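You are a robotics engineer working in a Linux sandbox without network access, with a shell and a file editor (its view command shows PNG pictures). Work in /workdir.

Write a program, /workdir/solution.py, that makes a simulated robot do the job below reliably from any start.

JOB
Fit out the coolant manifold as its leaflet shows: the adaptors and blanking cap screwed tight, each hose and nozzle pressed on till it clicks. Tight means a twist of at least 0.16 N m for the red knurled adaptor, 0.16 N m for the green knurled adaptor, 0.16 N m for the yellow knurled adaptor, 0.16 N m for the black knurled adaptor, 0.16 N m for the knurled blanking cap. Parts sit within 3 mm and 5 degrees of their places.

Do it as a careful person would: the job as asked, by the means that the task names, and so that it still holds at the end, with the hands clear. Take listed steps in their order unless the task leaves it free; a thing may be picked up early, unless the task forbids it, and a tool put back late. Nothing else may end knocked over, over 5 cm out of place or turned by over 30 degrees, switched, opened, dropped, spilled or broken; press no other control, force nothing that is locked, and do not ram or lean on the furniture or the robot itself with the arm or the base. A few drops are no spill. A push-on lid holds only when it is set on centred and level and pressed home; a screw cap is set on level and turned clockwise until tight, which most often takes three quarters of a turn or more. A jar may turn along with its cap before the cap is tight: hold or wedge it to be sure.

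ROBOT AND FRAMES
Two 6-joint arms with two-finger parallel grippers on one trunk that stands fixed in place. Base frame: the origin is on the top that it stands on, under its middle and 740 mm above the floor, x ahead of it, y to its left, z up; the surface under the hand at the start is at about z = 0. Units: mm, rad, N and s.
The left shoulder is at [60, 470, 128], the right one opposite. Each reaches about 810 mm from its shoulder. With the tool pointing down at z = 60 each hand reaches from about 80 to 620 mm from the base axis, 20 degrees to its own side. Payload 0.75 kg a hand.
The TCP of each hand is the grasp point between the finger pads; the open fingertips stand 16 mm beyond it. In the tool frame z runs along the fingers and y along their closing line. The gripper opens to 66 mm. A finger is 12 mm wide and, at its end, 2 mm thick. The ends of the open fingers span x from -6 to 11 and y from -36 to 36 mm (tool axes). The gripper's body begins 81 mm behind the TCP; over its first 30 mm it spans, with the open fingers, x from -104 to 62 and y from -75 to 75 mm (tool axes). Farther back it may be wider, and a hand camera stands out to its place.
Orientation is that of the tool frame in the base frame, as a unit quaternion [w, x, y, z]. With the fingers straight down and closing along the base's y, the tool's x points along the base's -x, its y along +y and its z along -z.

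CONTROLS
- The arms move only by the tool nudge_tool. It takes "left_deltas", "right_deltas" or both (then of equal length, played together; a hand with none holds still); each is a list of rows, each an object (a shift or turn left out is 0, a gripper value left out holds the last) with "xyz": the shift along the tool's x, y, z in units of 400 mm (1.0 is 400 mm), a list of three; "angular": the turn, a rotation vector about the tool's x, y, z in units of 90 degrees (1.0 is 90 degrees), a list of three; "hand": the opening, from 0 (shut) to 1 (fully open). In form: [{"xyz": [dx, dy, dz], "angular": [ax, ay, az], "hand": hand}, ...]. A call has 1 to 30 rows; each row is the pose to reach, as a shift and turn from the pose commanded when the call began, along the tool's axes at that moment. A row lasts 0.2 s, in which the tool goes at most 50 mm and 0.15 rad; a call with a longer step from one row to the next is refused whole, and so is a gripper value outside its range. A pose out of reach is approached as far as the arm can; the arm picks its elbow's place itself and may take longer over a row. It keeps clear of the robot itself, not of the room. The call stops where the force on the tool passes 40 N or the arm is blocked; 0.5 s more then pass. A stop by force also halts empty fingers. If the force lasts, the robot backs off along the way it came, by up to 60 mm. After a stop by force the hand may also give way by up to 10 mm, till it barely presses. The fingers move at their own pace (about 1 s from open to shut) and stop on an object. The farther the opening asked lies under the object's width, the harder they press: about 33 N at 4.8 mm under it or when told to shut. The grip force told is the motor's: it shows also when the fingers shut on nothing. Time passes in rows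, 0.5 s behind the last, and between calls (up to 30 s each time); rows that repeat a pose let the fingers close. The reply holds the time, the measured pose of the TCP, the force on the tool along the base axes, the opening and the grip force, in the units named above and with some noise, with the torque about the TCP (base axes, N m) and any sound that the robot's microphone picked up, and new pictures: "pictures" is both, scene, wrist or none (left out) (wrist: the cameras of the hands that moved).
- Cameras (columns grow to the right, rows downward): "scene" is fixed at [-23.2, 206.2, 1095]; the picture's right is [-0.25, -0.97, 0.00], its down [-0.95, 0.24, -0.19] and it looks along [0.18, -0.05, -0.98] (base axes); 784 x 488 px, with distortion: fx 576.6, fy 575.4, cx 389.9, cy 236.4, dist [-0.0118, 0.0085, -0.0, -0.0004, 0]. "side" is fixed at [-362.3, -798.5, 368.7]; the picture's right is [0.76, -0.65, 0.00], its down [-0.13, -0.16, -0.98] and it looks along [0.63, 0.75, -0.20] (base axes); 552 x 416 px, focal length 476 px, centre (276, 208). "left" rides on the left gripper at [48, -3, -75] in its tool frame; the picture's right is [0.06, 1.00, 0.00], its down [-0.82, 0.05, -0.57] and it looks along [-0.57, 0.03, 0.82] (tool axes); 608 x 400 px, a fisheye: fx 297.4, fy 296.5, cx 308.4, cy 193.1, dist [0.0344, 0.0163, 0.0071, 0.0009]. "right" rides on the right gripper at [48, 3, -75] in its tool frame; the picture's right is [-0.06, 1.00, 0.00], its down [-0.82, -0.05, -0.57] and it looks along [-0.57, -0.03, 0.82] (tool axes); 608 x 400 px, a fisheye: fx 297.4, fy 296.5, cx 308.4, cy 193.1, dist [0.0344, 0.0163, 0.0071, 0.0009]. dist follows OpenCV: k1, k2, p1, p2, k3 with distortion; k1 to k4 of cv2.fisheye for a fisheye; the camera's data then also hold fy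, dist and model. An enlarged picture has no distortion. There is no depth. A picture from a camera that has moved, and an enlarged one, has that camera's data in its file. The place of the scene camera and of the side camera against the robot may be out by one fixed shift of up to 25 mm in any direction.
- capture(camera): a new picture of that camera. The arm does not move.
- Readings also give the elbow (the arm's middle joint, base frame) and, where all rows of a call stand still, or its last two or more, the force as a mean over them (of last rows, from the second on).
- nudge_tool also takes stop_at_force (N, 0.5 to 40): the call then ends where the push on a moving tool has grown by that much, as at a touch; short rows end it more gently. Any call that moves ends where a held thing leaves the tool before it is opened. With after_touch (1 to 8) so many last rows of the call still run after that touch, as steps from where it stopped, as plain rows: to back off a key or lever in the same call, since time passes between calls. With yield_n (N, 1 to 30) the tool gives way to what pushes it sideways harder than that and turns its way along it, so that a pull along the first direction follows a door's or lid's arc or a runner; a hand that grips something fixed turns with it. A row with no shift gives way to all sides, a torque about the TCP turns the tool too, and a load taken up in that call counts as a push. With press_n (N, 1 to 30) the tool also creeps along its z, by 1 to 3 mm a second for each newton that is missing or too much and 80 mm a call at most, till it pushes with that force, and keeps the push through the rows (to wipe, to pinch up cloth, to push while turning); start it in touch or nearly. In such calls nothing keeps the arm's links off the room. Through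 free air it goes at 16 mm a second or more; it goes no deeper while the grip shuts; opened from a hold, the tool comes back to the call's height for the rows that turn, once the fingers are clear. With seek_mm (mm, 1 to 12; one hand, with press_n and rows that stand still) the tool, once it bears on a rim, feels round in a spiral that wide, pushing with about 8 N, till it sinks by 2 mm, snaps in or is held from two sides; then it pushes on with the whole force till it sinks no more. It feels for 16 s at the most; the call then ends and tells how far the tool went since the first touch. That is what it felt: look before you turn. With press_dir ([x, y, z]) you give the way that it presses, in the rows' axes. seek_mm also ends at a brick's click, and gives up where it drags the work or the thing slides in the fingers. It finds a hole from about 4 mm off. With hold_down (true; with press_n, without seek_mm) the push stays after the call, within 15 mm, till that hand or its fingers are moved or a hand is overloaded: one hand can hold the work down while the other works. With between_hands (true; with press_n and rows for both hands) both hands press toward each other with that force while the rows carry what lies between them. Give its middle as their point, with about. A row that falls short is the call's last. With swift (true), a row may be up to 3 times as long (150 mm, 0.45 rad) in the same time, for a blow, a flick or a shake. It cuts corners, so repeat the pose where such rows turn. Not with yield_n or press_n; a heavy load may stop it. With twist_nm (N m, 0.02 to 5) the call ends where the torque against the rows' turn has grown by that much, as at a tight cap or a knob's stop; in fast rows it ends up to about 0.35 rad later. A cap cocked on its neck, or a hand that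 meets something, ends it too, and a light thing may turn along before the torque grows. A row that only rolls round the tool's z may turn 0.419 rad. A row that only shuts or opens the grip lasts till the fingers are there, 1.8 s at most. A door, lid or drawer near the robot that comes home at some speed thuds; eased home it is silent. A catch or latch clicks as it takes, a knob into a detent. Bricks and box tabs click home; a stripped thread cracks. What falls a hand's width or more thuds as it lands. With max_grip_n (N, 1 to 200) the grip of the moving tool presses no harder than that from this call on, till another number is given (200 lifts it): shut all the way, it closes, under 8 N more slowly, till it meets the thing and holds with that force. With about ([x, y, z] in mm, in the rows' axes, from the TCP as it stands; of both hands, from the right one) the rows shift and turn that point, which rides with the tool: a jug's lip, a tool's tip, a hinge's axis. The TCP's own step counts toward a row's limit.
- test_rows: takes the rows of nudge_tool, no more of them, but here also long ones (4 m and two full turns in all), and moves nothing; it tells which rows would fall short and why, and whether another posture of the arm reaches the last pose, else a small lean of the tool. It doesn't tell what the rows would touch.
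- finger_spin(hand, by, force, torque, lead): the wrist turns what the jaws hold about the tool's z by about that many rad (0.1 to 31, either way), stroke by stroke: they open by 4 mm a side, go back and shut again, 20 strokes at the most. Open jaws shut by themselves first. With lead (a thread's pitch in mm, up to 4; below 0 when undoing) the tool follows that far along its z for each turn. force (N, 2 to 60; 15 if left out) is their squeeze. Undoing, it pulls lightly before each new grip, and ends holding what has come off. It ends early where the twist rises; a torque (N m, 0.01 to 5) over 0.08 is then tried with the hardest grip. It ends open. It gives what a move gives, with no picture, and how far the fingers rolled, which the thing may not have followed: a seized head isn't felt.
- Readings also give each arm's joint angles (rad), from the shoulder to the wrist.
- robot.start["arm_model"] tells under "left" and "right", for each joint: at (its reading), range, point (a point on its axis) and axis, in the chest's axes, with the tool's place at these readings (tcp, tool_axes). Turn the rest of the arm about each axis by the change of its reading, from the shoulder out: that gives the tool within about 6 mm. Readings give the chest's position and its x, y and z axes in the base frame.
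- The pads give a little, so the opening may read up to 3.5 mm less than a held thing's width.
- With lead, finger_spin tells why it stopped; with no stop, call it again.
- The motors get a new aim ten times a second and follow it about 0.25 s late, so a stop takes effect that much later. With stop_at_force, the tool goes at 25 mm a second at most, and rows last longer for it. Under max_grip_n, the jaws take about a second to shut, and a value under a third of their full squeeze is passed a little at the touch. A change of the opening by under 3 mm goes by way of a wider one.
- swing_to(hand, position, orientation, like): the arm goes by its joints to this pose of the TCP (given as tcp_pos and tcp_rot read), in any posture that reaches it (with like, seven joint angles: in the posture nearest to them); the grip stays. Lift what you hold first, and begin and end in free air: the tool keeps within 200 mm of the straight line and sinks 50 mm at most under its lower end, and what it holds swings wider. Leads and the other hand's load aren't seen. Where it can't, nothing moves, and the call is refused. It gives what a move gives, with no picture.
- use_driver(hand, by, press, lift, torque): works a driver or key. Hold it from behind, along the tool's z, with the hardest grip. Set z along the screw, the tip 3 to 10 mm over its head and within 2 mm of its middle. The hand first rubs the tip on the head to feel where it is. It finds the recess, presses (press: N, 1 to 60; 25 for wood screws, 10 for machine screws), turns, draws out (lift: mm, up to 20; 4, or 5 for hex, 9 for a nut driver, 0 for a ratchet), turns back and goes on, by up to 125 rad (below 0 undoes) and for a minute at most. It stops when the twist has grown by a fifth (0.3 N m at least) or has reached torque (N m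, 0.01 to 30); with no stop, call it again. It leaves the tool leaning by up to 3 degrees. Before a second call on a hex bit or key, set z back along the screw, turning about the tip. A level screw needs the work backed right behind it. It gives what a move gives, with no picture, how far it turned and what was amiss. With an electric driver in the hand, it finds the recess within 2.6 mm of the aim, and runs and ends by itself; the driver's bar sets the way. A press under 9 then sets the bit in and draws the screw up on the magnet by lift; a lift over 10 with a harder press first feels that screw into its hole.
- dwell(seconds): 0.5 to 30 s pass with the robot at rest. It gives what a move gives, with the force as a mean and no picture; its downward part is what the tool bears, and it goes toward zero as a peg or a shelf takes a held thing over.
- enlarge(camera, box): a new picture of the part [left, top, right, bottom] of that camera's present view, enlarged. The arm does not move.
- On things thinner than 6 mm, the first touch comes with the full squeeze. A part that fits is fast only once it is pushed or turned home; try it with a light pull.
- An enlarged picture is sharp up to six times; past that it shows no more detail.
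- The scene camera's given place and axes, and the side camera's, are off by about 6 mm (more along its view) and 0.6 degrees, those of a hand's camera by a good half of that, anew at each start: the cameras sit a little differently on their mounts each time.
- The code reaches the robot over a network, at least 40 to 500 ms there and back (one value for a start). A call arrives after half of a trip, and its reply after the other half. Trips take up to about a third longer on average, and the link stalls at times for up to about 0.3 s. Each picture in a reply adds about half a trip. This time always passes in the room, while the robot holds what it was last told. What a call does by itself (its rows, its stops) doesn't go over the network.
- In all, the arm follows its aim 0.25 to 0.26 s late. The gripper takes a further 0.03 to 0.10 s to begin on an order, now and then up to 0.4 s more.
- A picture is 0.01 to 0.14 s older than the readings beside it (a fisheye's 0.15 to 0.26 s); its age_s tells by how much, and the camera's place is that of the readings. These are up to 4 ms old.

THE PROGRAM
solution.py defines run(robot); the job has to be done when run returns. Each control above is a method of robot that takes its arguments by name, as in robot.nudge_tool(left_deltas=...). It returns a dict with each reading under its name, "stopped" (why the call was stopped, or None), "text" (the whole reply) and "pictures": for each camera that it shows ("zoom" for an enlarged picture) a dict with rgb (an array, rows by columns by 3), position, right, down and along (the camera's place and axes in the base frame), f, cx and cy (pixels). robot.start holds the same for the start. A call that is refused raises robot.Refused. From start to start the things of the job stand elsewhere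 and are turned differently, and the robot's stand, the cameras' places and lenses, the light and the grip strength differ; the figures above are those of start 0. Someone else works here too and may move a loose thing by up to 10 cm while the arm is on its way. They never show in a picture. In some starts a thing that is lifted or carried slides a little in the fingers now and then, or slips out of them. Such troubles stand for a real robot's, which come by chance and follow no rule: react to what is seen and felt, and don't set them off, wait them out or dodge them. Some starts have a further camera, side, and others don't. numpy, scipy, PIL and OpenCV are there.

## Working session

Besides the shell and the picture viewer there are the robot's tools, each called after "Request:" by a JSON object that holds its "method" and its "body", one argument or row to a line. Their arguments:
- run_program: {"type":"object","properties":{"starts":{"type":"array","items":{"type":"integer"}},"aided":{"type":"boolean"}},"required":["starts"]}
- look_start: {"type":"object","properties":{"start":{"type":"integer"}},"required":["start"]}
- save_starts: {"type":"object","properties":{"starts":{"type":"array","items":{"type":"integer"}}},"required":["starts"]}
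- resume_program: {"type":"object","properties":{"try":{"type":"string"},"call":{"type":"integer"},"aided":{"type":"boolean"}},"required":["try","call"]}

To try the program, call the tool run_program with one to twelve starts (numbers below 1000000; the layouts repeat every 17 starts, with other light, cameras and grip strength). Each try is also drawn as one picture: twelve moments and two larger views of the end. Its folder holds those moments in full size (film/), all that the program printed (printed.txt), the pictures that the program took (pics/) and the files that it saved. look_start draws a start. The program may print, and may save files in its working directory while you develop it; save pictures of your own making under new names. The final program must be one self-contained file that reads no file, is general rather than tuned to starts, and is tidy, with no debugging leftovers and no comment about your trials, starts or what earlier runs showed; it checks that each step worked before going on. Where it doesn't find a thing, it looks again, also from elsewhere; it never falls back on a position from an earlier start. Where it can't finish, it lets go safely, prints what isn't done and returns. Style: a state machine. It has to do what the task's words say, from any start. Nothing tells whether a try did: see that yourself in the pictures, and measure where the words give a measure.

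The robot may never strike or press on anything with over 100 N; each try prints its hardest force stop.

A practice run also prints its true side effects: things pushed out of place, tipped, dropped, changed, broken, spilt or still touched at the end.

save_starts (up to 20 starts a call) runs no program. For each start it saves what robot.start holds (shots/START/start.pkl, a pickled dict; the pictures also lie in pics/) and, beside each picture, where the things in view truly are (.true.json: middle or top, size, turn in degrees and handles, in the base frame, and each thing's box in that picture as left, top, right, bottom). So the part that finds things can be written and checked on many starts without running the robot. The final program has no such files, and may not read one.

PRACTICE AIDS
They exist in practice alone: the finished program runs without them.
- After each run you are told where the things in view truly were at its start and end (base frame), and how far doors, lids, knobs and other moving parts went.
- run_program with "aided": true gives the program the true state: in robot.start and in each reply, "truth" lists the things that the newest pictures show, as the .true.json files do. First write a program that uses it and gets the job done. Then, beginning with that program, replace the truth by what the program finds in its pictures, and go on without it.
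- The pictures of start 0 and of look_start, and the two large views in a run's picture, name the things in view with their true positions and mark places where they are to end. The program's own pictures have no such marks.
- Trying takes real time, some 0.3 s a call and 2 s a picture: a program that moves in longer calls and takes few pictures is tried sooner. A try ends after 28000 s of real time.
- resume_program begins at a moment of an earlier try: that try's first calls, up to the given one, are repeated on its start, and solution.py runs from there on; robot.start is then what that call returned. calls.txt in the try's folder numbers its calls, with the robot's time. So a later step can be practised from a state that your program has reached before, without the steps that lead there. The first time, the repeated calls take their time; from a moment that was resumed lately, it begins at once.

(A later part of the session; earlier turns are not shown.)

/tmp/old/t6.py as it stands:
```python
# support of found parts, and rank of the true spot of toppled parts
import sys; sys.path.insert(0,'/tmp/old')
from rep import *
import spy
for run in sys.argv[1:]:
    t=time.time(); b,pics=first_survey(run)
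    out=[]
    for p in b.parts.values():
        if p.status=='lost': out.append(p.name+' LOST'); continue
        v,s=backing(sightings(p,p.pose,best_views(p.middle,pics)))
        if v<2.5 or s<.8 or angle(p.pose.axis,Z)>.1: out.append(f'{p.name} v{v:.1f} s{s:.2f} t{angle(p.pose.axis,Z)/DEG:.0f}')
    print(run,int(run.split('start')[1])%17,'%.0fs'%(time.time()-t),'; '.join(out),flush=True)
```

View /workdir/v/ends044.png

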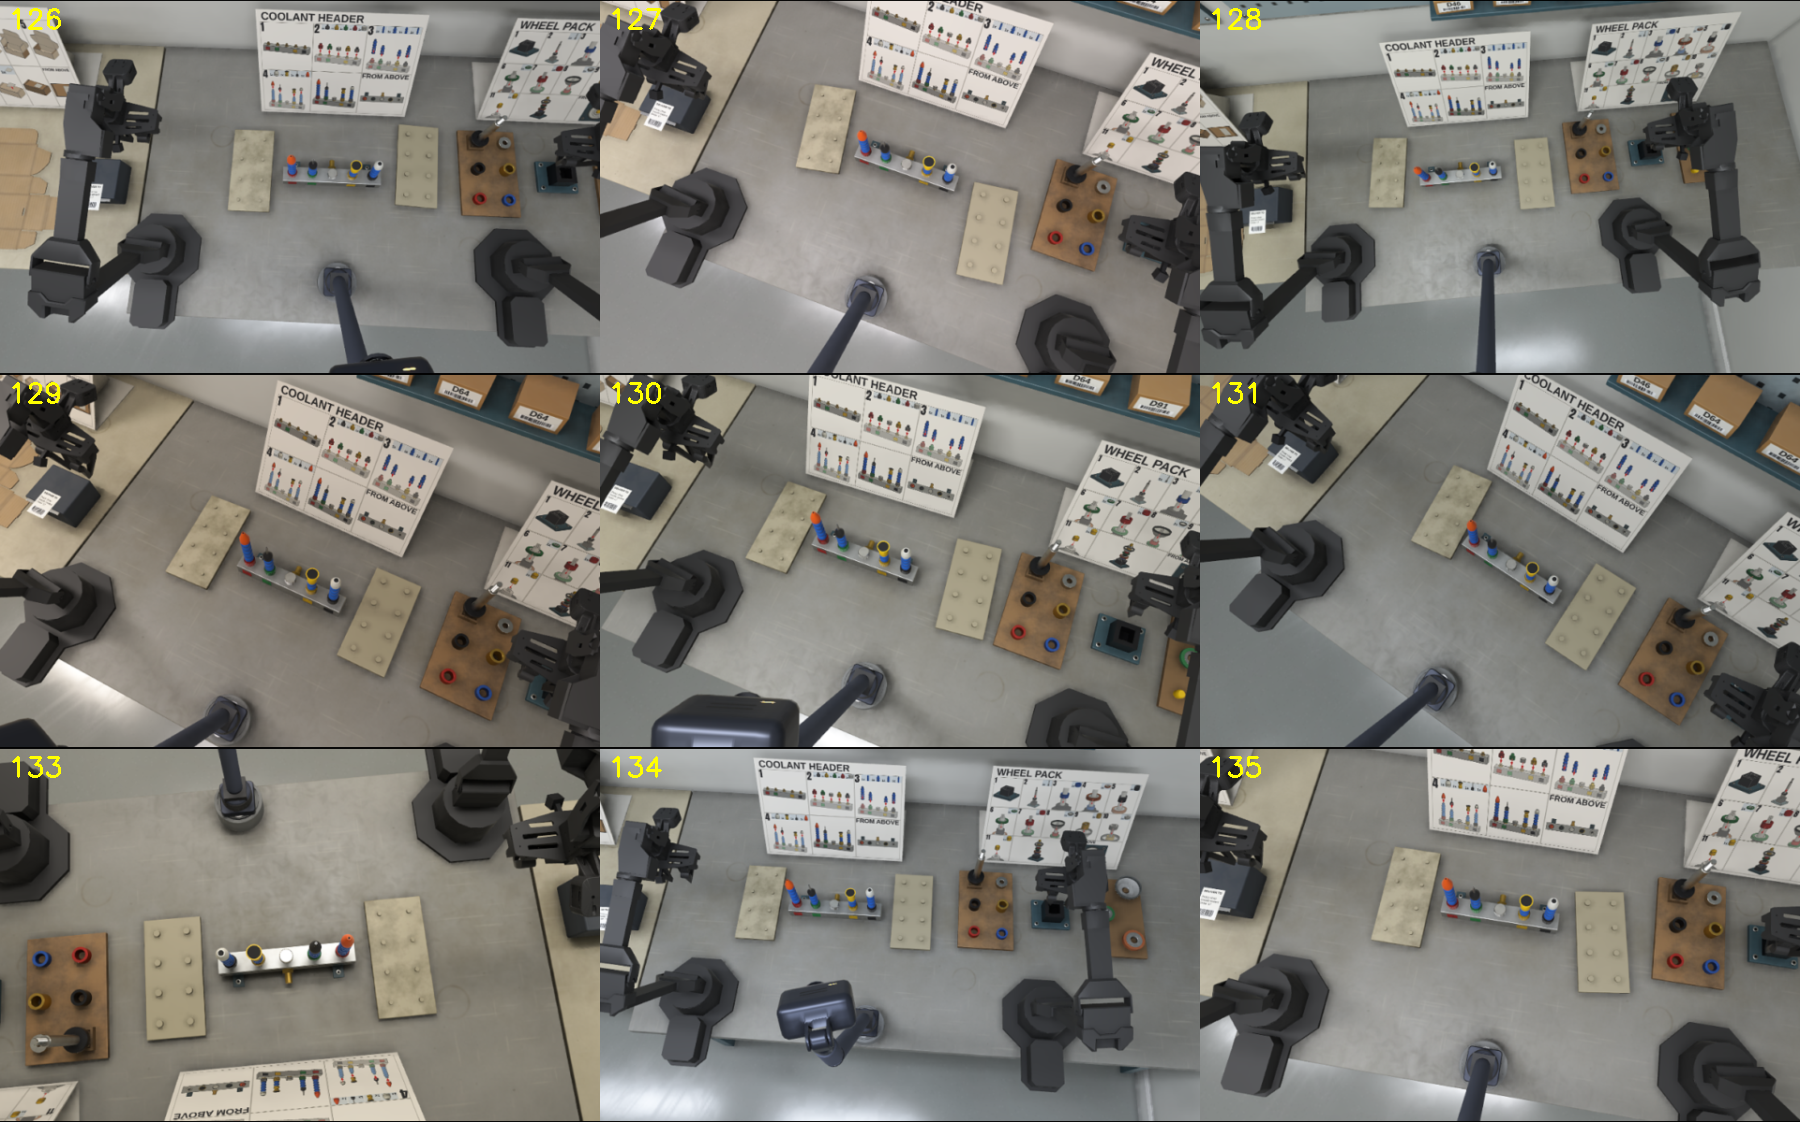

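Request:
{"method": "run_program", "body": {
  "starts": [136,137,138,139,140,141,142,143,144,145]
}}

```text
start 136: the program ran to its end; ended at 1147 s after 841 calls; force stops 0; side effects: none; picture: runs/045_start136/film.png
truly, at the start (base frame, mm): red knurled adaptor middle [390.0, 36.0, 16.0], turned -17.0 degrees; longest hose middle [355.0, -122.0, 60.0], turned -84.0 degrees; cone nozzle middle [147.0, 130.0, 18.0], turned -60.0 degrees; green knurled adaptor middle [91.0, -11.0, 16.0], turned 137.0 degrees; medium hose middle [98.0, -179.0, 30.0], turned -158.0 degrees; needle nozzle middle [353.0, 103.0, 25.0], turned -22.0 degrees; yellow knurled adaptor middle [299.0, 389.0, 16.0], turned -40.0 degrees; short hose middle [346.0, 185.0, 22.0], turned -151.0 degrees; flare nozzle middle [68.0, 105.0, 18.0], turned 118.0 degrees; black knurled adaptor middle [139.0, 54.0, 16.0], turned 32.0 degrees; long hose middle [310.0, 119.0, 39.0], turned -96.0 degrees; stub nozzle middle [251.0, -263.0, 12.0], turned -170.0 degrees; knurled blanking cap middle [90.0, 309.0, 9.0], turned 55.0 degrees; wheel arbor middle [355.0, -335.0, 104.0], turned -90.0 degrees; knurled nut middle [355.0, -415.0, 20.0], turned -90.0 degrees; wheel pack leaflet middle [529.0, -560.0, 133.0], turned -90.0 degrees
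truly, at the end (base frame, mm): red knurled adaptor middle [235.0, 178.0, 58.0], turned -8.0 degrees; longest hose middle [235.0, 178.0, 113.0], turned -79.0 degrees; cone nozzle middle [235.0, 178.0, 171.0], turned 27.0 degrees; green knurled adaptor middle [235.0, 124.0, 58.0], turned 123.0 degrees; medium hose middle [235.0, 124.0, 95.0], turned -122.0 degrees; needle nozzle middle [235.0, 124.0, 143.0], turned -34.0 degrees; yellow knurled adaptor middle [235.0, 16.0, 58.0], turned -69.0 degrees; short hose middle [235.0, 16.0, 87.0], turned -177.0 degrees; flare nozzle middle [235.0, 16.0, 118.0], turned 127.0 degrees; black knurled adaptor middle [235.0, -38.0, 58.0], turned 31.0 degrees; long hose middle [235.0, -38.0, 104.0], turned -153.0 degrees; stub nozzle middle [235.0, -38.0, 147.0], turned -180.0 degrees; knurled blanking cap middle [235.0, 70.0, 51.0], turned 85.0 degrees; wheel arbor middle [355.0, -335.0, 104.0], turned -90.0 degrees; brass bush middle [275.0, -415.0, 26.0], turned -90.0 degrees; blue spacer middle [190.0, -415.0, 20.0], turned -90.0 degrees

start 137: the program ran to its end; ended at 1359 s after 930 calls; force stops 0; side effects: none; picture: runs/045_start137/film.png
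truly, at the start (base frame, mm): red knurled adaptor middle [400.0, 58.0, 16.0], turned 116.0 degrees; longest hose middle [483.0, -158.0, 60.0], turned -87.0 degrees; cone nozzle middle [477.0, -34.0, 18.0], turned -128.0 degrees; green knurled adaptor middle [510.0, 317.0, 16.0], turned -80.0 degrees; medium hose middle [247.0, -4.0, 30.0], turned -37.0 degrees; needle nozzle middle [354.0, -290.0, 25.0], turned -144.0 degrees; yellow knurled adaptor middle [504.0, 29.0, 16.0], turned -85.0 degrees; short hose middle [297.0, -191.0, 34.0], turned 125.0 degrees; flare nozzle middle [447.0, 55.0, 18.0], turned 11.0 degrees; black knurled adaptor middle [241.0, 149.0, 16.0], turned 175.0 degrees; long hose middle [421.0, -92.0, 10.0], turned -178.0 degrees; stub nozzle middle [275.0, -297.0, 12.0], turned 34.0 degrees; knurled blanking cap middle [168.0, 248.0, 9.0], turned 67.0 degrees; fittings board middle [377.0, 255.0, 9.0], turned -92.0 degrees; hose board middle [394.0, -192.0, 10.0], turned -87.0 degrees; coolant header leaflet middle [629.0, 20.0, 133.0], turned -90.0 degrees
truly, at the end (base frame, mm): red knurled adaptor middle [335.0, 128.0, 58.0], turned 62.0 degrees; longest hose middle [335.0, 128.0, 113.0], turned -52.0 degrees; cone nozzle middle [335.0, 128.0, 171.0], turned 138.0 degrees; green knurled adaptor middle [335.0, 74.0, 58.0], turned -165.0 degrees; medium hose middle [335.0, 74.0, 95.0], turned -19.0 degrees; needle nozzle middle [335.0, 74.0, 143.0], turned 13.0 degrees; yellow knurled adaptor middle [335.0, -34.0, 58.0], turned -126.0 degrees; short hose middle [335.0, -34.0, 87.0], turned 140.0 degrees; flare nozzle middle [335.0, -34.0, 118.0], turned 2.0 degrees; black knurled adaptor middle [335.0, -88.0, 58.0], turned -3.0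 degrees; long hose middle [335.0, -88.0, 104.0], turned 167.0 degrees; stub nozzle middle [335.0, -88.0, 147.0], turned 37.0 degrees; knurled blanking cap middle [335.0, 20.0, 51.0], turned 79.0 degrees; blue spacer middle [290.0, -465.0, 20.0], turned -90.0 degrees; red spacer middle [290.0, -385.0, 21.0], turned -90.0 degrees; brass bush middle [375.0, -465.0, 26.0], turned -90.0 degrees

start 138: the program ran to its end; ended at 1278 s after 936 calls; force stops 0; side effects: none; picture: runs/045_start138/film.png
truly, at the start (base frame, mm): red knurled adaptor middle [334.0, 344.0, 16.0], turned -76.0 degrees; longest hose middle [452.0, -210.0, 60.0], turned -94.0 degrees; cone nozzle middle [251.0, -72.0, 18.0], turned 135.0 degrees; green knurled adaptor middle [458.0, 35.0, 16.0], turned -23.0 degrees; medium hose middle [177.0, -225.0, 30.0], turned -131.0 degrees; needle nozzle middle [475.0, -282.0, 37.0], turned 143.0 degrees; yellow knurled adaptor middle [266.0, 112.0, 16.0], turned -97.0 degrees; short hose middle [270.0, -119.0, 22.0], turned -50.0 degrees; flare nozzle middle [488.0, 98.0, 18.0], turned -127.0 degrees; black knurled adaptor middle [180.0, -67.0, 16.0], turned -166.0 degrees; long hose middle [507.0, -93.0, 39.0], turned 161.0 degrees; stub nozzle middle [371.0, -16.0, 12.0], turned -19.0 degrees; knurled blanking cap middle [298.0, 238.0, 21.0], turned -96.0 degrees; narrow grinding wheel middle [370.0, -765.0, 28.0], turned -90.0 degrees; brass bush middle [375.0, -465.0, 26.0], turned -90.0 degrees; knurled nut middle [455.0, -465.0, 20.0], turned -90.0 degrees
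truly, at the end (base frame, mm): red knurled adaptor middle [335.0, 128.0, 58.0], turned -105.0 degrees; longest hose middle [335.0, 128.0, 113.0], turned -14.0 degrees; cone nozzle middle [335.0, 128.0, 171.0], turned -139.0 degrees; green knurled adaptor middle [335.0, 74.0, 58.0], turned -42.0 degrees; medium hose middle [335.0, 74.0, 95.0], turned 31.0 degrees; needle nozzle middle [335.0, 74.0, 143.0], turned -108.0 degrees; yellow knurled adaptor middle [335.0, -34.0, 58.0], turned -105.0 degrees; short hose middle [335.0, -34.0, 87.0], turned -37.0 degrees; flare nozzle middle [335.0, -34.0, 118.0], turned -134.0 degrees; black knurled adaptor middle [335.0, -88.0, 58.0], turned 174.0 degrees; long hose middle [335.0, -88.0, 104.0], turned -176.0 degrees; stub nozzle middle [335.0, -88.0, 147.0], turned -165.0 degrees; knurled blanking cap middle [335.0, 20.0, 51.0], turned -79.0 degrees; blue spacer middle [290.0, -465.0, 20.0], turned -90.0 degrees; red spacer middle [290.0, -385.0, 21.0], turned -90.0 degrees; brass bush middle [375.0, -465.0, 26.0], turned -90.0 degrees

start 139: the program ran to its end; ended at 1357 s after 867 calls; force stops 0; side effects: none; picture: runs/045_start139/film.png
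truly, at the start (base frame, mm): red knurled adaptor middle [469.0, 50.0, 16.0], turned -74.0 degrees; longest hose middle [460.0, -147.0, 60.0], turned -82.0 degrees; cone nozzle middle [421.0, -65.0, 18.0], turned 126.0 degrees; green knurled adaptor middle [398.0, 366.0, 16.0], turned -35.0 degrees; medium hose middle [275.0, -282.0, 30.0], turned 103.0 degrees; needle nozzle middle [203.0, -141.0, 25.0], turned -142.0 degrees; yellow knurled adaptor middle [214.0, 335.0, 16.0], turned 36.0 degrees; short hose middle [535.0, -248.0, 22.0], turned -35.0 degrees; flare nozzle middle [191.0, -199.0, 18.0], turned -112.0 degrees; black knurled adaptor middle [165.0, -30.0, 16.0], turned -137.0 degrees; long hose middle [465.0, -61.0, 39.0], turned 121.0 degrees; stub nozzle middle [378.0, 57.0, 12.0], turned -67.0 degrees; knurled blanking cap middle [206.0, 178.0, 9.0], turned -18.0 degrees; wheel arbor middle [455.0, -385.0, 104.0], turned -90.0 degrees; brass bush middle [375.0, -465.0, 26.0], turned -90.0 degrees; knurled nut middle [455.0, -465.0, 20.0], turned -90.0 degrees
truly, at the end (base frame, mm): red knurled adaptor middle [335.0, 128.0, 58.0], turned -70.0 degrees; longest hose middle [335.0, 128.0, 113.0], turned -49.0 degrees; cone nozzle middle [335.0, 128.0, 171.0], turned -95.0 degrees; green knurled adaptor middle [335.0, 74.0, 58.0], turned -83.0 degrees; medium hose middle [335.0, 74.0, 95.0], turned 102.0 degrees; needle nozzle middle [335.0, 74.0, 143.0], turned -120.0 degrees; yellow knurled adaptor middle [335.0, -34.0, 58.0], turned 150.0 degrees; short hose middle [335.0, -34.0, 87.0], turned -59.0 degrees; flare nozzle middle [335.0, -34.0, 118.0], turned -105.0 degrees; black knurled adaptor middle [335.0, -88.0, 58.0], turned -153.0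 degrees; long hose middle [335.0, -88.0, 104.0], turned 177.0 degrees; stub nozzle middle [335.0, -88.0, 147.0], turned 22.0 degrees; knurled blanking cap middle [335.0, 20.0, 51.0], turned 44.0 degrees; blue spacer middle [290.0, -465.0, 20.0], turned -90.0 degrees; red spacer middle [290.0, -385.0, 21.0], turned -90.0 degrees; brass bush middle [375.0, -465.0, 26.0], turned -90.0 degrees

start 140: the program ran to its end; ended at 1286 s after 938 calls; force stops 0; side effects: none; picture: runs/045_start140/film.png
truly, at the start (base frame, mm): red knurled adaptor middle [363.0, 338.0, 28.0], turned -31.0 degrees; longest hose middle [455.0, -158.0, 60.0], turned -90.0 degrees; cone nozzle middle [427.0, -263.0, 18.0], turned -32.0 degrees; green knurled adaptor middle [412.0, 90.0, 16.0], turned 125.0 degrees; medium hose middle [350.0, -180.0, 42.0], turned -103.0 degrees; needle nozzle middle [477.0, 10.0, 25.0], turned -9.0 degrees; yellow knurled adaptor middle [270.0, 120.0, 16.0], turned -92.0 degrees; short hose middle [247.0, -48.0, 22.0], turned 66.0 degrees; flare nozzle middle [176.0, -205.0, 18.0], turned 87.0 degrees; black knurled adaptor middle [260.0, 18.0, 16.0], turned -46.0 degrees; long hose middle [516.0, -224.0, 39.0], turned -102.0 degrees; stub nozzle middle [394.0, -2.0, 12.0], turned 9.0 degrees; knurled blanking cap middle [198.0, 172.0, 9.0], turned -33.0 degrees; wheel arbor middle [455.0, -385.0, 104.0], turned -90.0 degrees; brass bush middle [375.0, -465.0, 26.0], turned -90.0 degrees; knurled nut middle [455.0, -465.0, 20.0], turned -90.0 degrees
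truly, at the end (base frame, mm): red knurled adaptor middle [335.0, 128.0, 58.0], turned -47.0 degrees; longest hose middle [335.0, 128.0, 113.0], turned -71.0 degrees; cone nozzle middle [335.0, 128.0, 171.0], turned -34.0 degrees; green knurled adaptor middle [335.0, 74.0, 58.0], turned 113.0 degrees; medium hose middle [335.0, 74.0, 95.0], turned -68.0 degrees; needle nozzle middle [335.0, 74.0, 143.0], turned 109.0 degrees; yellow knurled adaptor middle [335.0, -34.0, 58.0], turned -94.0 degrees; short hose middle [335.0, -34.0, 87.0], turned 64.0 degrees; flare nozzle middle [335.0, -34.0, 118.0], turned -27.0 degrees; black knurled adaptor middle [335.0, -88.0, 58.0], turned -62.0 degrees; long hose middle [335.0, -88.0, 104.0], turned 74.0 degrees; stub nozzle middle [335.0, -88.0, 147.0], turned -75.0 degrees; knurled blanking cap middle [335.0, 20.0, 51.0], turned -42.0 degrees; blue spacer middle [290.0, -465.0, 20.0], turned -90.0 degrees; red spacer middle [290.0, -385.0, 21.0], turned -90.0 degrees; brass bush middle [375.0, -465.0, 26.0], turned -90.0 degrees

start 141: the program ran to its end; ended at 1731 s after 1057 calls; force stops 0; side effects: none; picture: runs/045_start141/film.png
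truly, at the start (base frame, mm): red knurled adaptor middle [180.0, -31.0, 16.0], turned 19.0 degrees; longest hose middle [369.0, -126.0, 60.0], turned -87.0 degrees; cone nozzle middle [481.0, -232.0, 18.0], turned -171.0 degrees; green knurled adaptor middle [270.0, 383.0, 16.0], turned -107.0 degrees; medium hose middle [450.0, 9.0, 30.0], turned 29.0 degrees; needle nozzle middle [292.0, 103.0, 25.0], turned -14.0 degrees; yellow knurled adaptor middle [465.0, 133.0, 16.0], turned -59.0 degrees; short hose middle [237.0, 144.0, 22.0], turned 83.0 degrees; flare nozzle middle [414.0, 89.0, 18.0], turned 130.0 degrees; black knurled adaptor middle [225.0, 188.0, 16.0], turned -36.0 degrees; long hose middle [227.0, 55.0, 39.0], turned -53.0 degrees; stub nozzle middle [214.0, -249.0, 11.0], turned 14.0 degrees; knurled blanking cap middle [173.0, 207.0, 9.0], turned 150.0 degrees; brass bush middle [375.0, -415.0, 26.0], turned -90.0 degrees; wheel arbor middle [455.0, -335.0, 104.0], turned -90.0 degrees; knurled nut middle [455.0, -415.0, 20.0], turned -90.0 degrees
truly, at the end (base frame, mm): red knurled adaptor middle [335.0, 178.0, 58.0], turned 55.0 degrees; longest hose middle [335.0, 178.0, 113.0], turned -121.0 degrees; cone nozzle middle [335.0, 178.0, 171.0], turned -101.0 degrees; green knurled adaptor middle [335.0, 124.0, 58.0], turned -152.0 degrees; medium hose middle [335.0, 124.0, 95.0], turned 16.0 degrees; needle nozzle middle [335.0, 124.0, 143.0], turned -76.0 degrees; yellow knurled adaptor middle [335.0, 16.0, 58.0], turned -67.0 degrees; short hose middle [335.0, 16.0, 87.0], turned 90.0 degrees; flare nozzle middle [335.0, 16.0, 118.0], turned 60.0 degrees; black knurled adaptor middle [335.0, -38.0, 58.0], turned -29.0 degrees;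 long hose middle [335.0, -38.0, 104.0], turned -53.0 degrees; stub nozzle middle [335.0, -38.0, 147.0], turned -147.0 degrees; knurled blanking cap middle [335.0, 70.0, 51.0], turned 164.0 degrees; blue spacer middle [290.0, -415.0, 20.0], turned -90.0 degrees; brass bush middle [375.0, -415.0, 26.0], turned -90.0 degrees; red spacer middle [290.0, -335.0, 21.0], turned -90.0 degrees
approach, green adaptor: the green adaptor isn't where it was

start 142: the program ran to its end; ended at 1484 s after 1000 calls; force stops 0; side effects: none; picture: runs/045_start142/film.png
truly, at the start (base frame, mm): red knurled adaptor middle [246.0, 184.0, 28.0], turned -59.0 degrees; longest hose middle [419.0, -170.0, 60.0], turned -90.0 degrees; cone nozzle middle [436.0, -99.0, 18.0], turned 34.0 degrees; green knurled adaptor middle [174.0, -25.0, 16.0], turned -50.0 degrees; medium hose middle [279.0, -292.0, 30.0], turned -6.0 degrees; needle nozzle middle [299.0, 51.0, 25.0], turned 142.0 degrees; yellow knurled adaptor middle [460.0, 66.0, 16.0], turned -173.0 degrees; short hose middle [452.0, -38.0, 22.0], turned -99.0 degrees; flare nozzle middle [323.0, -133.0, 27.0], turned 42.0 degrees; black knurled adaptor middle [302.0, 368.0, 16.0], turned 135.0 degrees; long hose middle [498.0, -138.0, 39.0], turned -179.0 degrees; stub nozzle middle [276.0, -7.0, 12.0], turned 108.0 degrees; knurled blanking cap middle [468.0, 6.0, 9.0], turned 24.0 degrees; fittings board middle [302.0, 242.0, 9.0], turned -87.0 degrees; hose board middle [330.0, -200.0, 10.0], turned -90.0 degrees; coolant header leaflet middle [599.0, 153.0, 133.0], turned -89.0 degrees
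truly, at the end (base frame, mm): red knurled adaptor middle [335.0, 128.0, 58.0], turned -41.0 degrees; longest hose middle [335.0, 128.0, 113.0], turned -65.0 degrees; cone nozzle middle [335.0, 128.0, 171.0], turned -3.0 degrees; green knurled adaptor middle [335.0, 74.0, 58.0], turned -34.0 degrees; medium hose middle [335.0, 74.0, 95.0], turned 125.0 degrees; needle nozzle middle [335.0, 74.0, 143.0], turned 79.0 degrees; yellow knurled adaptor middle [335.0, -34.0, 58.0], turned 173.0 degrees; short hose middle [335.0, -34.0, 87.0], turned -88.0 degrees; flare nozzle middle [335.0, -34.0, 118.0], turned -41.0 degrees; black knurled adaptor middle [335.0, -88.0, 58.0], turned -109.0 degrees; long hose middle [335.0, -88.0, 104.0], turned -107.0 degrees; stub nozzle middle [335.0, -88.0, 147.0], turned 168.0 degrees; knurled blanking cap middle [335.0, 20.0, 51.0], turned 29.0 degrees; blue spacer middle [290.0, -465.0, 20.0], turned -90.0 degrees; red spacer middle [290.0, -385.0, 21.0], turned -90.0 degrees; brass bush middle [375.0, -465.0, 26.0], turned -90.0 degrees

start 143: the program ran to its end; ended at 2367 s after 1479 calls; force stops 3, the hardest at 41 N; side effects: none; picture: runs/045_start143/film.png
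truly, at the start (base frame, mm): red knurled adaptor middle [428.0, -50.0, 16.0], turned -91.0 degrees; longest hose middle [425.0, -196.0, 60.0], turned -93.0 degrees; cone nozzle middle [409.0, 17.0, 18.0], turned 8.0 degrees; green knurled adaptor middle [239.0, 324.0, 16.0], turned 122.0 degrees; medium hose middle [434.0, 87.0, 30.0], turned -74.0 degrees; needle nozzle middle [424.0, -98.0, 25.0], turned 14.0 degrees; yellow knurled adaptor middle [296.0, 172.0, 16.0], turned -85.0 degrees; short hose middle [117.0, -248.0, 22.0], turned -117.0 degrees; flare nozzle middle [452.0, -298.0, 18.0], turned -134.0 degrees; black knurled adaptor middle [401.0, 299.0, 28.0], turned 45.0 degrees; long hose middle [367.0, -101.0, 39.0], turned -54.0 degrees; stub nozzle middle [122.0, -60.0, 12.0], turned 36.0 degrees; knurled blanking cap middle [377.0, 359.0, 9.0], turned 31.0 degrees; wheel arbor middle [405.0, -385.0, 104.0], turned -90.0 degrees; knurled nut middle [405.0, -465.0, 20.0], turned -90.0 degrees; brass bush middle [325.0, -465.0, 26.0], turned -90.0 degrees
truly, at the end (base frame, mm): red knurled adaptor middle [285.0, 128.0, 58.0], turned 70.0 degrees; longest hose middle [285.0, 128.0, 113.0], turned -9.0 degrees; cone nozzle middle [285.0, 128.0, 171.0], turned 3.0 degrees; green knurled adaptor middle [285.0, 74.0, 58.0], turned 147.0 degrees; medium hose middle [285.0, 74.0, 95.0], turned -92.0 degrees; needle nozzle middle [424.0, -98.0, 25.0], turned 14.0 degrees; yellow knurled adaptor middle [285.0, -34.0, 58.0], turned -99.0 degrees; short hose middle [285.0, -34.0, 87.0], turned -132.0 degrees; flare nozzle middle [285.0, -34.0, 118.0], turned 180.0 degrees; black knurled adaptor middle [285.0, -88.0, 58.0], turned 80.0 degrees; long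 hose middle [285.0, -88.0, 104.0], turned -36.0 degrees; stub nozzle middle [285.0, -88.0, 147.0], turned 13.0 degrees; knurled blanking cap middle [285.0, 20.0, 51.0], turned -11.0 degrees; wheel arbor middle [405.0, -385.0, 104.0], turned -90.0 degrees; brass bush middle [325.0, -465.0, 26.0], turned -90.0 degrees; blue spacer middle [240.0, -465.0, 20.0], turned -90.0 degrees
grasp, needle nozzle: the fingers met something
grasp, needle nozzle: the fingers met something
grasp, needle nozzle: the fingers met something
grasp, needle nozzle: stopped in row 1 (right hand): the force on the tool passed its limit at 40 N (the readings are from after the stop); the commanded pose is now the measured one
grasp, needle nozzle: the fingers met something
grasp, needle nozzle: the fingers met something
grasp, needle nozzle: the fingers met something
grasp, needle nozzle: the fingers met something
grasp, needle nozzle: stopped in row 1 (right hand): the force on the tool passed its limit at 41 N (the readings are from after the stop); the commanded pose is now the measured one
grasp, needle nozzle: stopped in row 1 (right hand): the force on the tool passed its limit at 40 N (the readings are from after the stop); the commanded pose is now the measured one
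Not done: the needle nozzle is loose, not fitted.

start 144: the program ran to its end; ended at 1532 s after 997 calls; force stops 0; side effects: none; picture: runs/045_start144/film.png
truly, at the start (base frame, mm): red knurled adaptor middle [460.0, 287.0, 28.0], turned -162.0 degrees; longest hose middle [336.0, -186.0, 60.0], turned -83.0 degrees; cone nozzle middle [244.0, -106.0, 18.0], turned -117.0 degrees; green knurled adaptor middle [240.0, 66.0, 16.0], turned -35.0 degrees; medium hose middle [181.0, -307.0, 30.0], turned 31.0 degrees; needle nozzle middle [373.0, -23.0, 25.0], turned -102.0 degrees; yellow knurled adaptor middle [162.0, 45.0, 16.0], turned -35.0 degrees; short hose middle [492.0, -33.0, 22.0], turned -139.0 degrees; flare nozzle middle [451.0, 118.0, 18.0], turned -173.0 degrees; black knurled adaptor middle [234.0, 369.0, 16.0], turned 68.0 degrees; long hose middle [374.0, -131.0, 39.0], turned 2.0 degrees; stub nozzle middle [480.0, -291.0, 12.0], turned 162.0 degrees; knurled blanking cap middle [379.0, 142.0, 12.0], turned 43.0 degrees; wheel arbor middle [455.0, -385.0, 104.0], turned -90.0 degrees; brass bush middle [375.0, -465.0, 26.0], turned -90.0 degrees; knurled nut middle [455.0, -465.0, 20.0], turned -90.0 degrees
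truly, at the end (base frame, mm): red knurled adaptor middle [335.0, 128.0, 58.0], turned 173.0 degrees; longest hose middle [335.0, 128.0, 113.0], turned -78.0 degrees; cone nozzle middle [335.0, 128.0, 171.0], turned -95.0 degrees; green knurled adaptor middle [335.0, 74.0, 58.0], turned -31.0 degrees; medium hose middle [335.0, 74.0, 95.0], turned -166.0 degrees; needle nozzle middle [335.0, 74.0, 143.0], turned 154.0 degrees; yellow knurled adaptor middle [335.0, -34.0, 58.0], turned -40.0 degrees; short hose middle [335.0, -34.0, 87.0], turned -123.0 degrees; flare nozzle middle [335.0, -34.0, 118.0], turned 172.0 degrees; black knurled adaptor middle [335.0, -88.0, 58.0], turned -156.0 degrees; long hose middle [335.0, -88.0, 104.0], turned 149.0 degrees; stub nozzle middle [335.0, -88.0, 147.0], turned -177.0 degrees; knurled blanking cap middle [335.0, 20.0, 51.0], turned -37.0 degrees; blue spacer middle [290.0, -465.0, 20.0], turned -90.0 degrees; red spacer middle [290.0, -385.0, 21.0], turned -90.0 degrees; brass bush middle [375.0, -465.0, 26.0], turned -90.0 degrees
approach, black adaptor: the black adaptor isn't where it was

start 145: the program ran to its end; ended at 1430 s after 1019 calls; force stops 0; side effects: none; picture: runs/045_start145/film.png
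truly, at the start (base frame, mm): red knurled adaptor middle [334.0, 281.0, 28.0], turned 96.0 degrees; longest hose middle [369.0, -143.0, 60.0], turned -90.0 degrees; cone nozzle middle [247.0, -164.0, 30.0], turned -32.0 degrees; green knurled adaptor middle [442.0, 194.0, 16.0], turned 5.0 degrees; medium hose middle [431.0, -187.0, 10.0], turned 92.0 degrees; needle nozzle middle [370.0, 84.0, 25.0], turned -39.0 degrees; yellow knurled adaptor middle [129.0, 239.0, 16.0], turned 63.0 degrees; short hose middle [292.0, -261.0, 22.0], turned -141.0 degrees; flare nozzle middle [143.0, -156.0, 18.0], turned 153.0 degrees; black knurled adaptor middle [348.0, 4.0, 16.0], turned -67.0 degrees; long hose middle [231.0, -70.0, 39.0], turned -118.0 degrees; stub nozzle middle [98.0, -214.0, 11.0], turned 69.0 degrees; knurled blanking cap middle [226.0, 51.0, 9.0], turned -108.0 degrees; wheel arbor middle [405.0, -335.0, 104.0], turned -90.0 degrees; knurled nut middle [405.0, -415.0, 20.0], turned -90.0 degrees; brass bush middle [325.0, -415.0, 26.0], turned -90.0 degrees
truly, at the end (base frame, mm): red knurled adaptor middle [285.0, 178.0, 58.0], turned 78.0 degrees; longest hose middle [285.0, 178.0, 113.0], turned -19.0 degrees; cone nozzle middle [285.0, 178.0, 171.0], turned 122.0 degrees; green knurled adaptor middle [285.0, 124.0, 58.0], turned 5.0 degrees; medium hose middle [285.0, 124.0, 95.0], turned -27.0 degrees; needle nozzle middle [285.0, 124.0, 143.0], turned -72.0 degrees; yellow knurled adaptor middle [285.0, 16.0, 58.0], turned 69.0 degrees; short hose middle [285.0, 16.0, 87.0], turned -167.0 degrees; flare nozzle middle [285.0, 16.0, 118.0], turned 55.0 degrees; black knurled adaptor middle [285.0, -38.0, 58.0], turned -30.0 degrees; long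 hose middle [285.0, -38.0, 104.0], turned -81.0 degrees; stub nozzle middle [285.0, -38.0, 147.0], turned 83.0 degrees; knurled blanking cap middle [285.0, 70.0, 51.0], turned -153.0 degrees; brass bush middle [325.0, -415.0, 26.0], turned -90.0 degrees; blue spacer middle [240.0, -415.0, 20.0], turned -90.0 degrees; wheel arbor middle [405.0, -335.0, 104.0], turned -90.0 degrees
```

```bash
cd /workdir; ls runs/045_start143/pics | grep png | wc -l; ls runs/045_start143/pics | grep png | tr '\n' ' ' | cut -c1-6000; cat dev/rep.py; cat dev/t6.py
```

```text
334
000_left.png 000_right.png 000_scene.png 000_side.png 003_scene.png 004_zoom.png 005_zoom.png 006_zoom.png 007_zoom.png 008_zoom.png 009_zoom.png 013_left.png 015_left.png 018_left.png 020_left.png 025_left.png 028_left.png 033_right.png 036_right.png 038_right.png 041_right.png 045_right.png 048_right.png 051_right.png 055_right.png 059_right.png 068_left.png 071_left.png 084_left.png 088_left.png 092_left.png 1001_right.png 1021_right.png 1025_right.png 1027_right.png 1041_right.png 1048_left.png 1051_left.png 1065_left.png 1067_left.png 1070_left.png 1084_left.png 1087_left.png 1089_left.png 108_left.png 1104_left.png 1109_right.png 1115_right.png 1137_scene.png 1138_zoom.png 1139_zoom.png 1140_zoom.png 1141_zoom.png 1142_zoom.png 1143_zoom.png 1146_left.png 1148_left.png 114_left.png 1150_left.png 1153_left.png 1156_left.png 1158_left.png 1162_right.png 1164_right.png 1166_right.png 1168_right.png 1171_right.png 1173_right.png 1175_right.png 1181_right.png 1184_right.png 1212_scene.png 1213_zoom.png 1214_zoom.png 1215_zoom.png 1216_zoom.png 1217_zoom.png 1218_zoom.png 1221_left.png 1223_left.png 1225_left.png 1228_left.png 1231_left.png 1233_left.png 1237_right.png 1239_right.png 1241_right.png 1243_right.png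 1246_right.png 1248_right.png 1250_right.png 1255_right.png 1260_right.png 1286_scene.png 1287_zoom.png 1288_zoom.png 1289_zoom.png 1290_zoom.png 1291_zoom.png 1292_zoom.png 1295_left.png 1297_left.png 1299_left.png 1302_left.png 1305_left.png 1307_left.png 1311_right.png 1313_right.png 1315_right.png 1317_right.png 1320_right.png 1322_right.png 1324_right.png 1329_right.png 1331_right.png 1360_scene.png 1361_zoom.png 1362_zoom.png 1363_zoom.png 1364_zoom.png 1365_zoom.png 1366_zoom.png 1369_left.png 1371_left.png 1373_left.png 1376_left.png 1379_left.png 1381_left.png 1385_right.png 1387_right.png 1389_right.png 1391_right.png 1394_right.png 1396_right.png 1398_right.png 1403_right.png 1406_right.png 1429_scene.png 1430_zoom.png 1431_zoom.png 1432_zoom.png 1433_zoom.png 1434_zoom.png 1435_zoom.png 1438_left.png 1440_left.png 1442_left.png 1445_left.png 1448_left.png 1450_left.png 1454_right.png 1456_right.png 1458_right.png 1460_right.png 1463_right.png 1465_right.png 1467_right.png 1472_right.png 1476_right.png 1499_scene.png 1500_zoom.png 1501_zoom.png 1502_zoom.png 1503_zoom.png 1504_zoom.png 1505_zoom.png 1508_left.png 150_left.png 1510_left.png 1512_left.png 1515_left.png 1518_left.png 1520_left.png 1524_right.png 1526_right.png 1528_right.png 1530_right.png 1533_right.png 1535_right.png 1537_right.png 156_left.png 158_left.png 168_left.png 170_left.png 172_left.png 190_left.png 194_left.png 228_left.png 233_left.png 235_left.png 246_left.png 249_left.png 252_left.png 274_left.png 279_left.png 333_left.png 337_left.png 342_left.png 351_left.png 353_left.png 356_left.png 373_left.png 380_right.png 417_right.png 425_left.png 428_left.png 437_left.png 439_left.png 443_left.png 462_left.png 468_right.png 507_right.png 511_right.png 513_right.png 524_right.png 526_right.png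 530_right.png 548_right.png 552_right.png 554_right.png 569_right.png 571_right.png 574_right.png 589_right.png 594_left.png 596_left.png 607_left.png 609_left.png 613_left.png 629_left.png 633_right.png 636_right.png 644_right.png 647_right.png 650_right.png 666_right.png 670_right.png 673_right.png 685_right.png 687_right.png 692_right.png 709_right.png 712_right.png 715_right.png 738_scene.png 739_zoom.png 740_zoom.png 741_zoom.png 742_zoom.png 743_zoom.png 744_zoom.png 747_left.png 749_left.png 751_left.png 753_left.png 756_left.png 758_left.png 762_right.png 764_right.png 766_right.png 768_right.png 772_right.png 774_right.png 776_right.png 780_right.png 783_right.png 805_scene.png 806_zoom.png 807_zoom.png 808_zoom.png 809_zoom.png 810_zoom.png 811_zoom.png 814_left.png 816_left.png 818_left.png 820_left.png 823_left.png 825_left.png 829_right.png 831_right.png 833_right.png 835_right.png 839_right.png 841_right.png 843_right.png 847_right.png 852_right.png 871_scene.png 872_zoom.png 873_zoom.png 874_zoom.png 875_zoom.png 876_zoom.png 877_zoom.png 880_left.png 882_left.png 884_left.png 886_left.png 889_left.png 891_left.png 895_right.png 897_right.png 899_right.png 901_right.png 904_right.png 906_right.png 909_right.png 914_right.png 917_right.png 938_scene.png 939_zoom.png 940_zoom.png 941_zoom.png 942_zoom.png 943_zoom.png 944_zoom.png 947_left.png 949_left.png 951_left.png 953_left.png 956_left.png 958_left.png 962_right.png 964_right.png 966_right.png 968_right.png 971_right.png 973_right.png 975_right.png 980_right.png 983_right.png 996_right.png 998_right.png 
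# replays a survey from a run's pics: rep.py RUN first last [made...]
import sys,glob,json,os; sys.path.insert(0,'/workdir/dev')
from off import *
def shot(path):
    d=json.load(open(path[:-4]+'.json')); d={k:(np.array(v) if isinstance(v,list) else v) for k,v in d.items()}
    d['rgb']=cv2.imread(path)[...,::-1].copy(); return d
def shots(run,a,b):
    fs=sorted(glob.glob(f'/workdir/runs/{run}/pics/*.png'),key=lambda f:int(os.path.basename(f).split('_')[0]))
    return [(os.path.basename(f)[:-4].split('_')[1],shot(f)) for f in fs if a<=int(os.path.basename(f).split('_')[0])<=b]
class L: pass
def bench(sh):
    l=L(); l.start={'pictures':{}}
    for n,side in(('left',1),('right',-1)):
        s=next(s for k,s in sh if k==n); l.start['pictures'][n]=s
        # nominal mount
        Rm=np.array([[.06*side,1,0],[-.82,.05*side,-.57],[-.57,.03*side,.82]]).T
        j=Joints(Estimate(),vec(60,470*side,128.2)); q=j.inverse(camera_pose(s)@MOUNT[n].inverse())
        l.start[n+'_joint angles']=np.insert(q*vec(-side,1,1,-side,1,-side),2,0); l.start[n+'_tcp_pos']=j.forward(q).p; l.start[n+'_opening']=66.0
    return Bench(l)
_b=pickle.load(open('/workdir/shots/0/start.pkl','rb')) if os.path.exists('/workdir/shots/0/start.pkl') else None
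l=L(); l.start=_b; MOUNT={a.name:a.mount for a in Bench(l).arms}
def show(b,tag=''):
    print(tag,*[f"{a.name} off{a.joints.offsets/DEG} cam{b.estimate.x[a.camera.block]/spread(1,1)}" for a in b.arms],'scene',b.estimate.x[b.scene_camera.block]/spread(1,1),'mf',b.manifold.pose.p,flush=True)
def sups(b,pic):
    out=[]
    for t in b.things()+([pic.arm.fingers] if pic.arm else []):
        if t.shape.colour:
            pose=pic.pose@pic.camera.local.inverse()@t.local if pic.arm and t is pic.arm.fingers else t.pose
            s=Sighting(pic,t.shape,pose,t)
            if s and len(s.points)>.3*s.whole: out.append((getattr(t,'name',type(t.shape).__name__[:3])[:6],round(float(s.support()),1)))
    return ' '.join(f'{a}:{c}' for a,c in out)
def first_survey(run,find=True):
    """replays the first survey of a run; returns bench and pictures"""
    sh=shots(run,0,70); k=[i for i,(kind,_) in enumerate(sh) if kind=='scene'][1]
    b=bench(sh); rest=sh[k:]
    for a in b.arms: a.joints.reading=a.joints.inverse(tool_down(vec(270,450*a.side,300),0))
    n=next(i for i,(kind,_) in enumerate(rest) if kind=='left')
    top=b.scene_picture([s for _,s in rest[:n]]); b.find_fixtures([top]); b.absorb(top)
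    b.find_parts([top],(RED,GREEN,ORANGE)); b.absorb(top); pics=[top]
    want={'left':[t for t in TOURS['left']],'right':[t for t in TOURS['right']]}
    for kind,s in rest[n:]:
        if kind not in want: break
        a=b.arms[kind=='right']; p=a.picture(s); t=a.joints.forward(a.joints.reading).p
        hit=[w for w in want[kind] if np.linalg.norm(t[:2]-w[:2])<35 and t[2]>w[2]-30]
        if not hit: break
        want[kind].remove(hit[0]); b.absorb(p); pics.append(p)
    b.refit(pics); b.find_fixtures(pics)
    for p in b.parts.values(): p.status='lost'
    if find: b.find_parts(pics); b.refit(pics); b.reverse_cap(pics)
    return b,pics
# support of found parts, and rank of the true spot of toppled parts
import sys; sys.path.insert(0,'/workdir/dev')
from rep import *
import spy
m0=Bench.match; log=[]
def m2(b,part,spot,views,toppled):
    m=m0(b,part,spot,views,toppled); log.append((part,spot,toppled,m)); return m
Bench.match=m2
for run in sys.argv[1:]:
    t=time.time(); b,pics=first_survey(run,False); del log[:]; found=b.find_parts(pics)
    out=[p.name+' LOST' for p in b.parts_that_are('lost')]
    for m in found:
        p=m.part
        if m.doubtful:
            out.append(f'{p.name} v{m.views:.1f} s{m.support:.2f} t{angle(m.pose.axis,Z)/DEG:.0f}')
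            if angle(m.pose.axis,Z)>.2:
                for tp in (False,True):
                    L=[(s,mm) for q,s,t_,mm in log if q is p and t_==tp]
                    out[-1]+=' '+' '.join(('*' if m.shape.distance(m.pose.local(s))<10 else '')+'%d'%(100*mm.support) for s,mm in L)+' |'
    print(run,int(run.split('start')[1])%17,'%.0fs'%(time.time()-t),'\n     '.join(out),flush=True)
```

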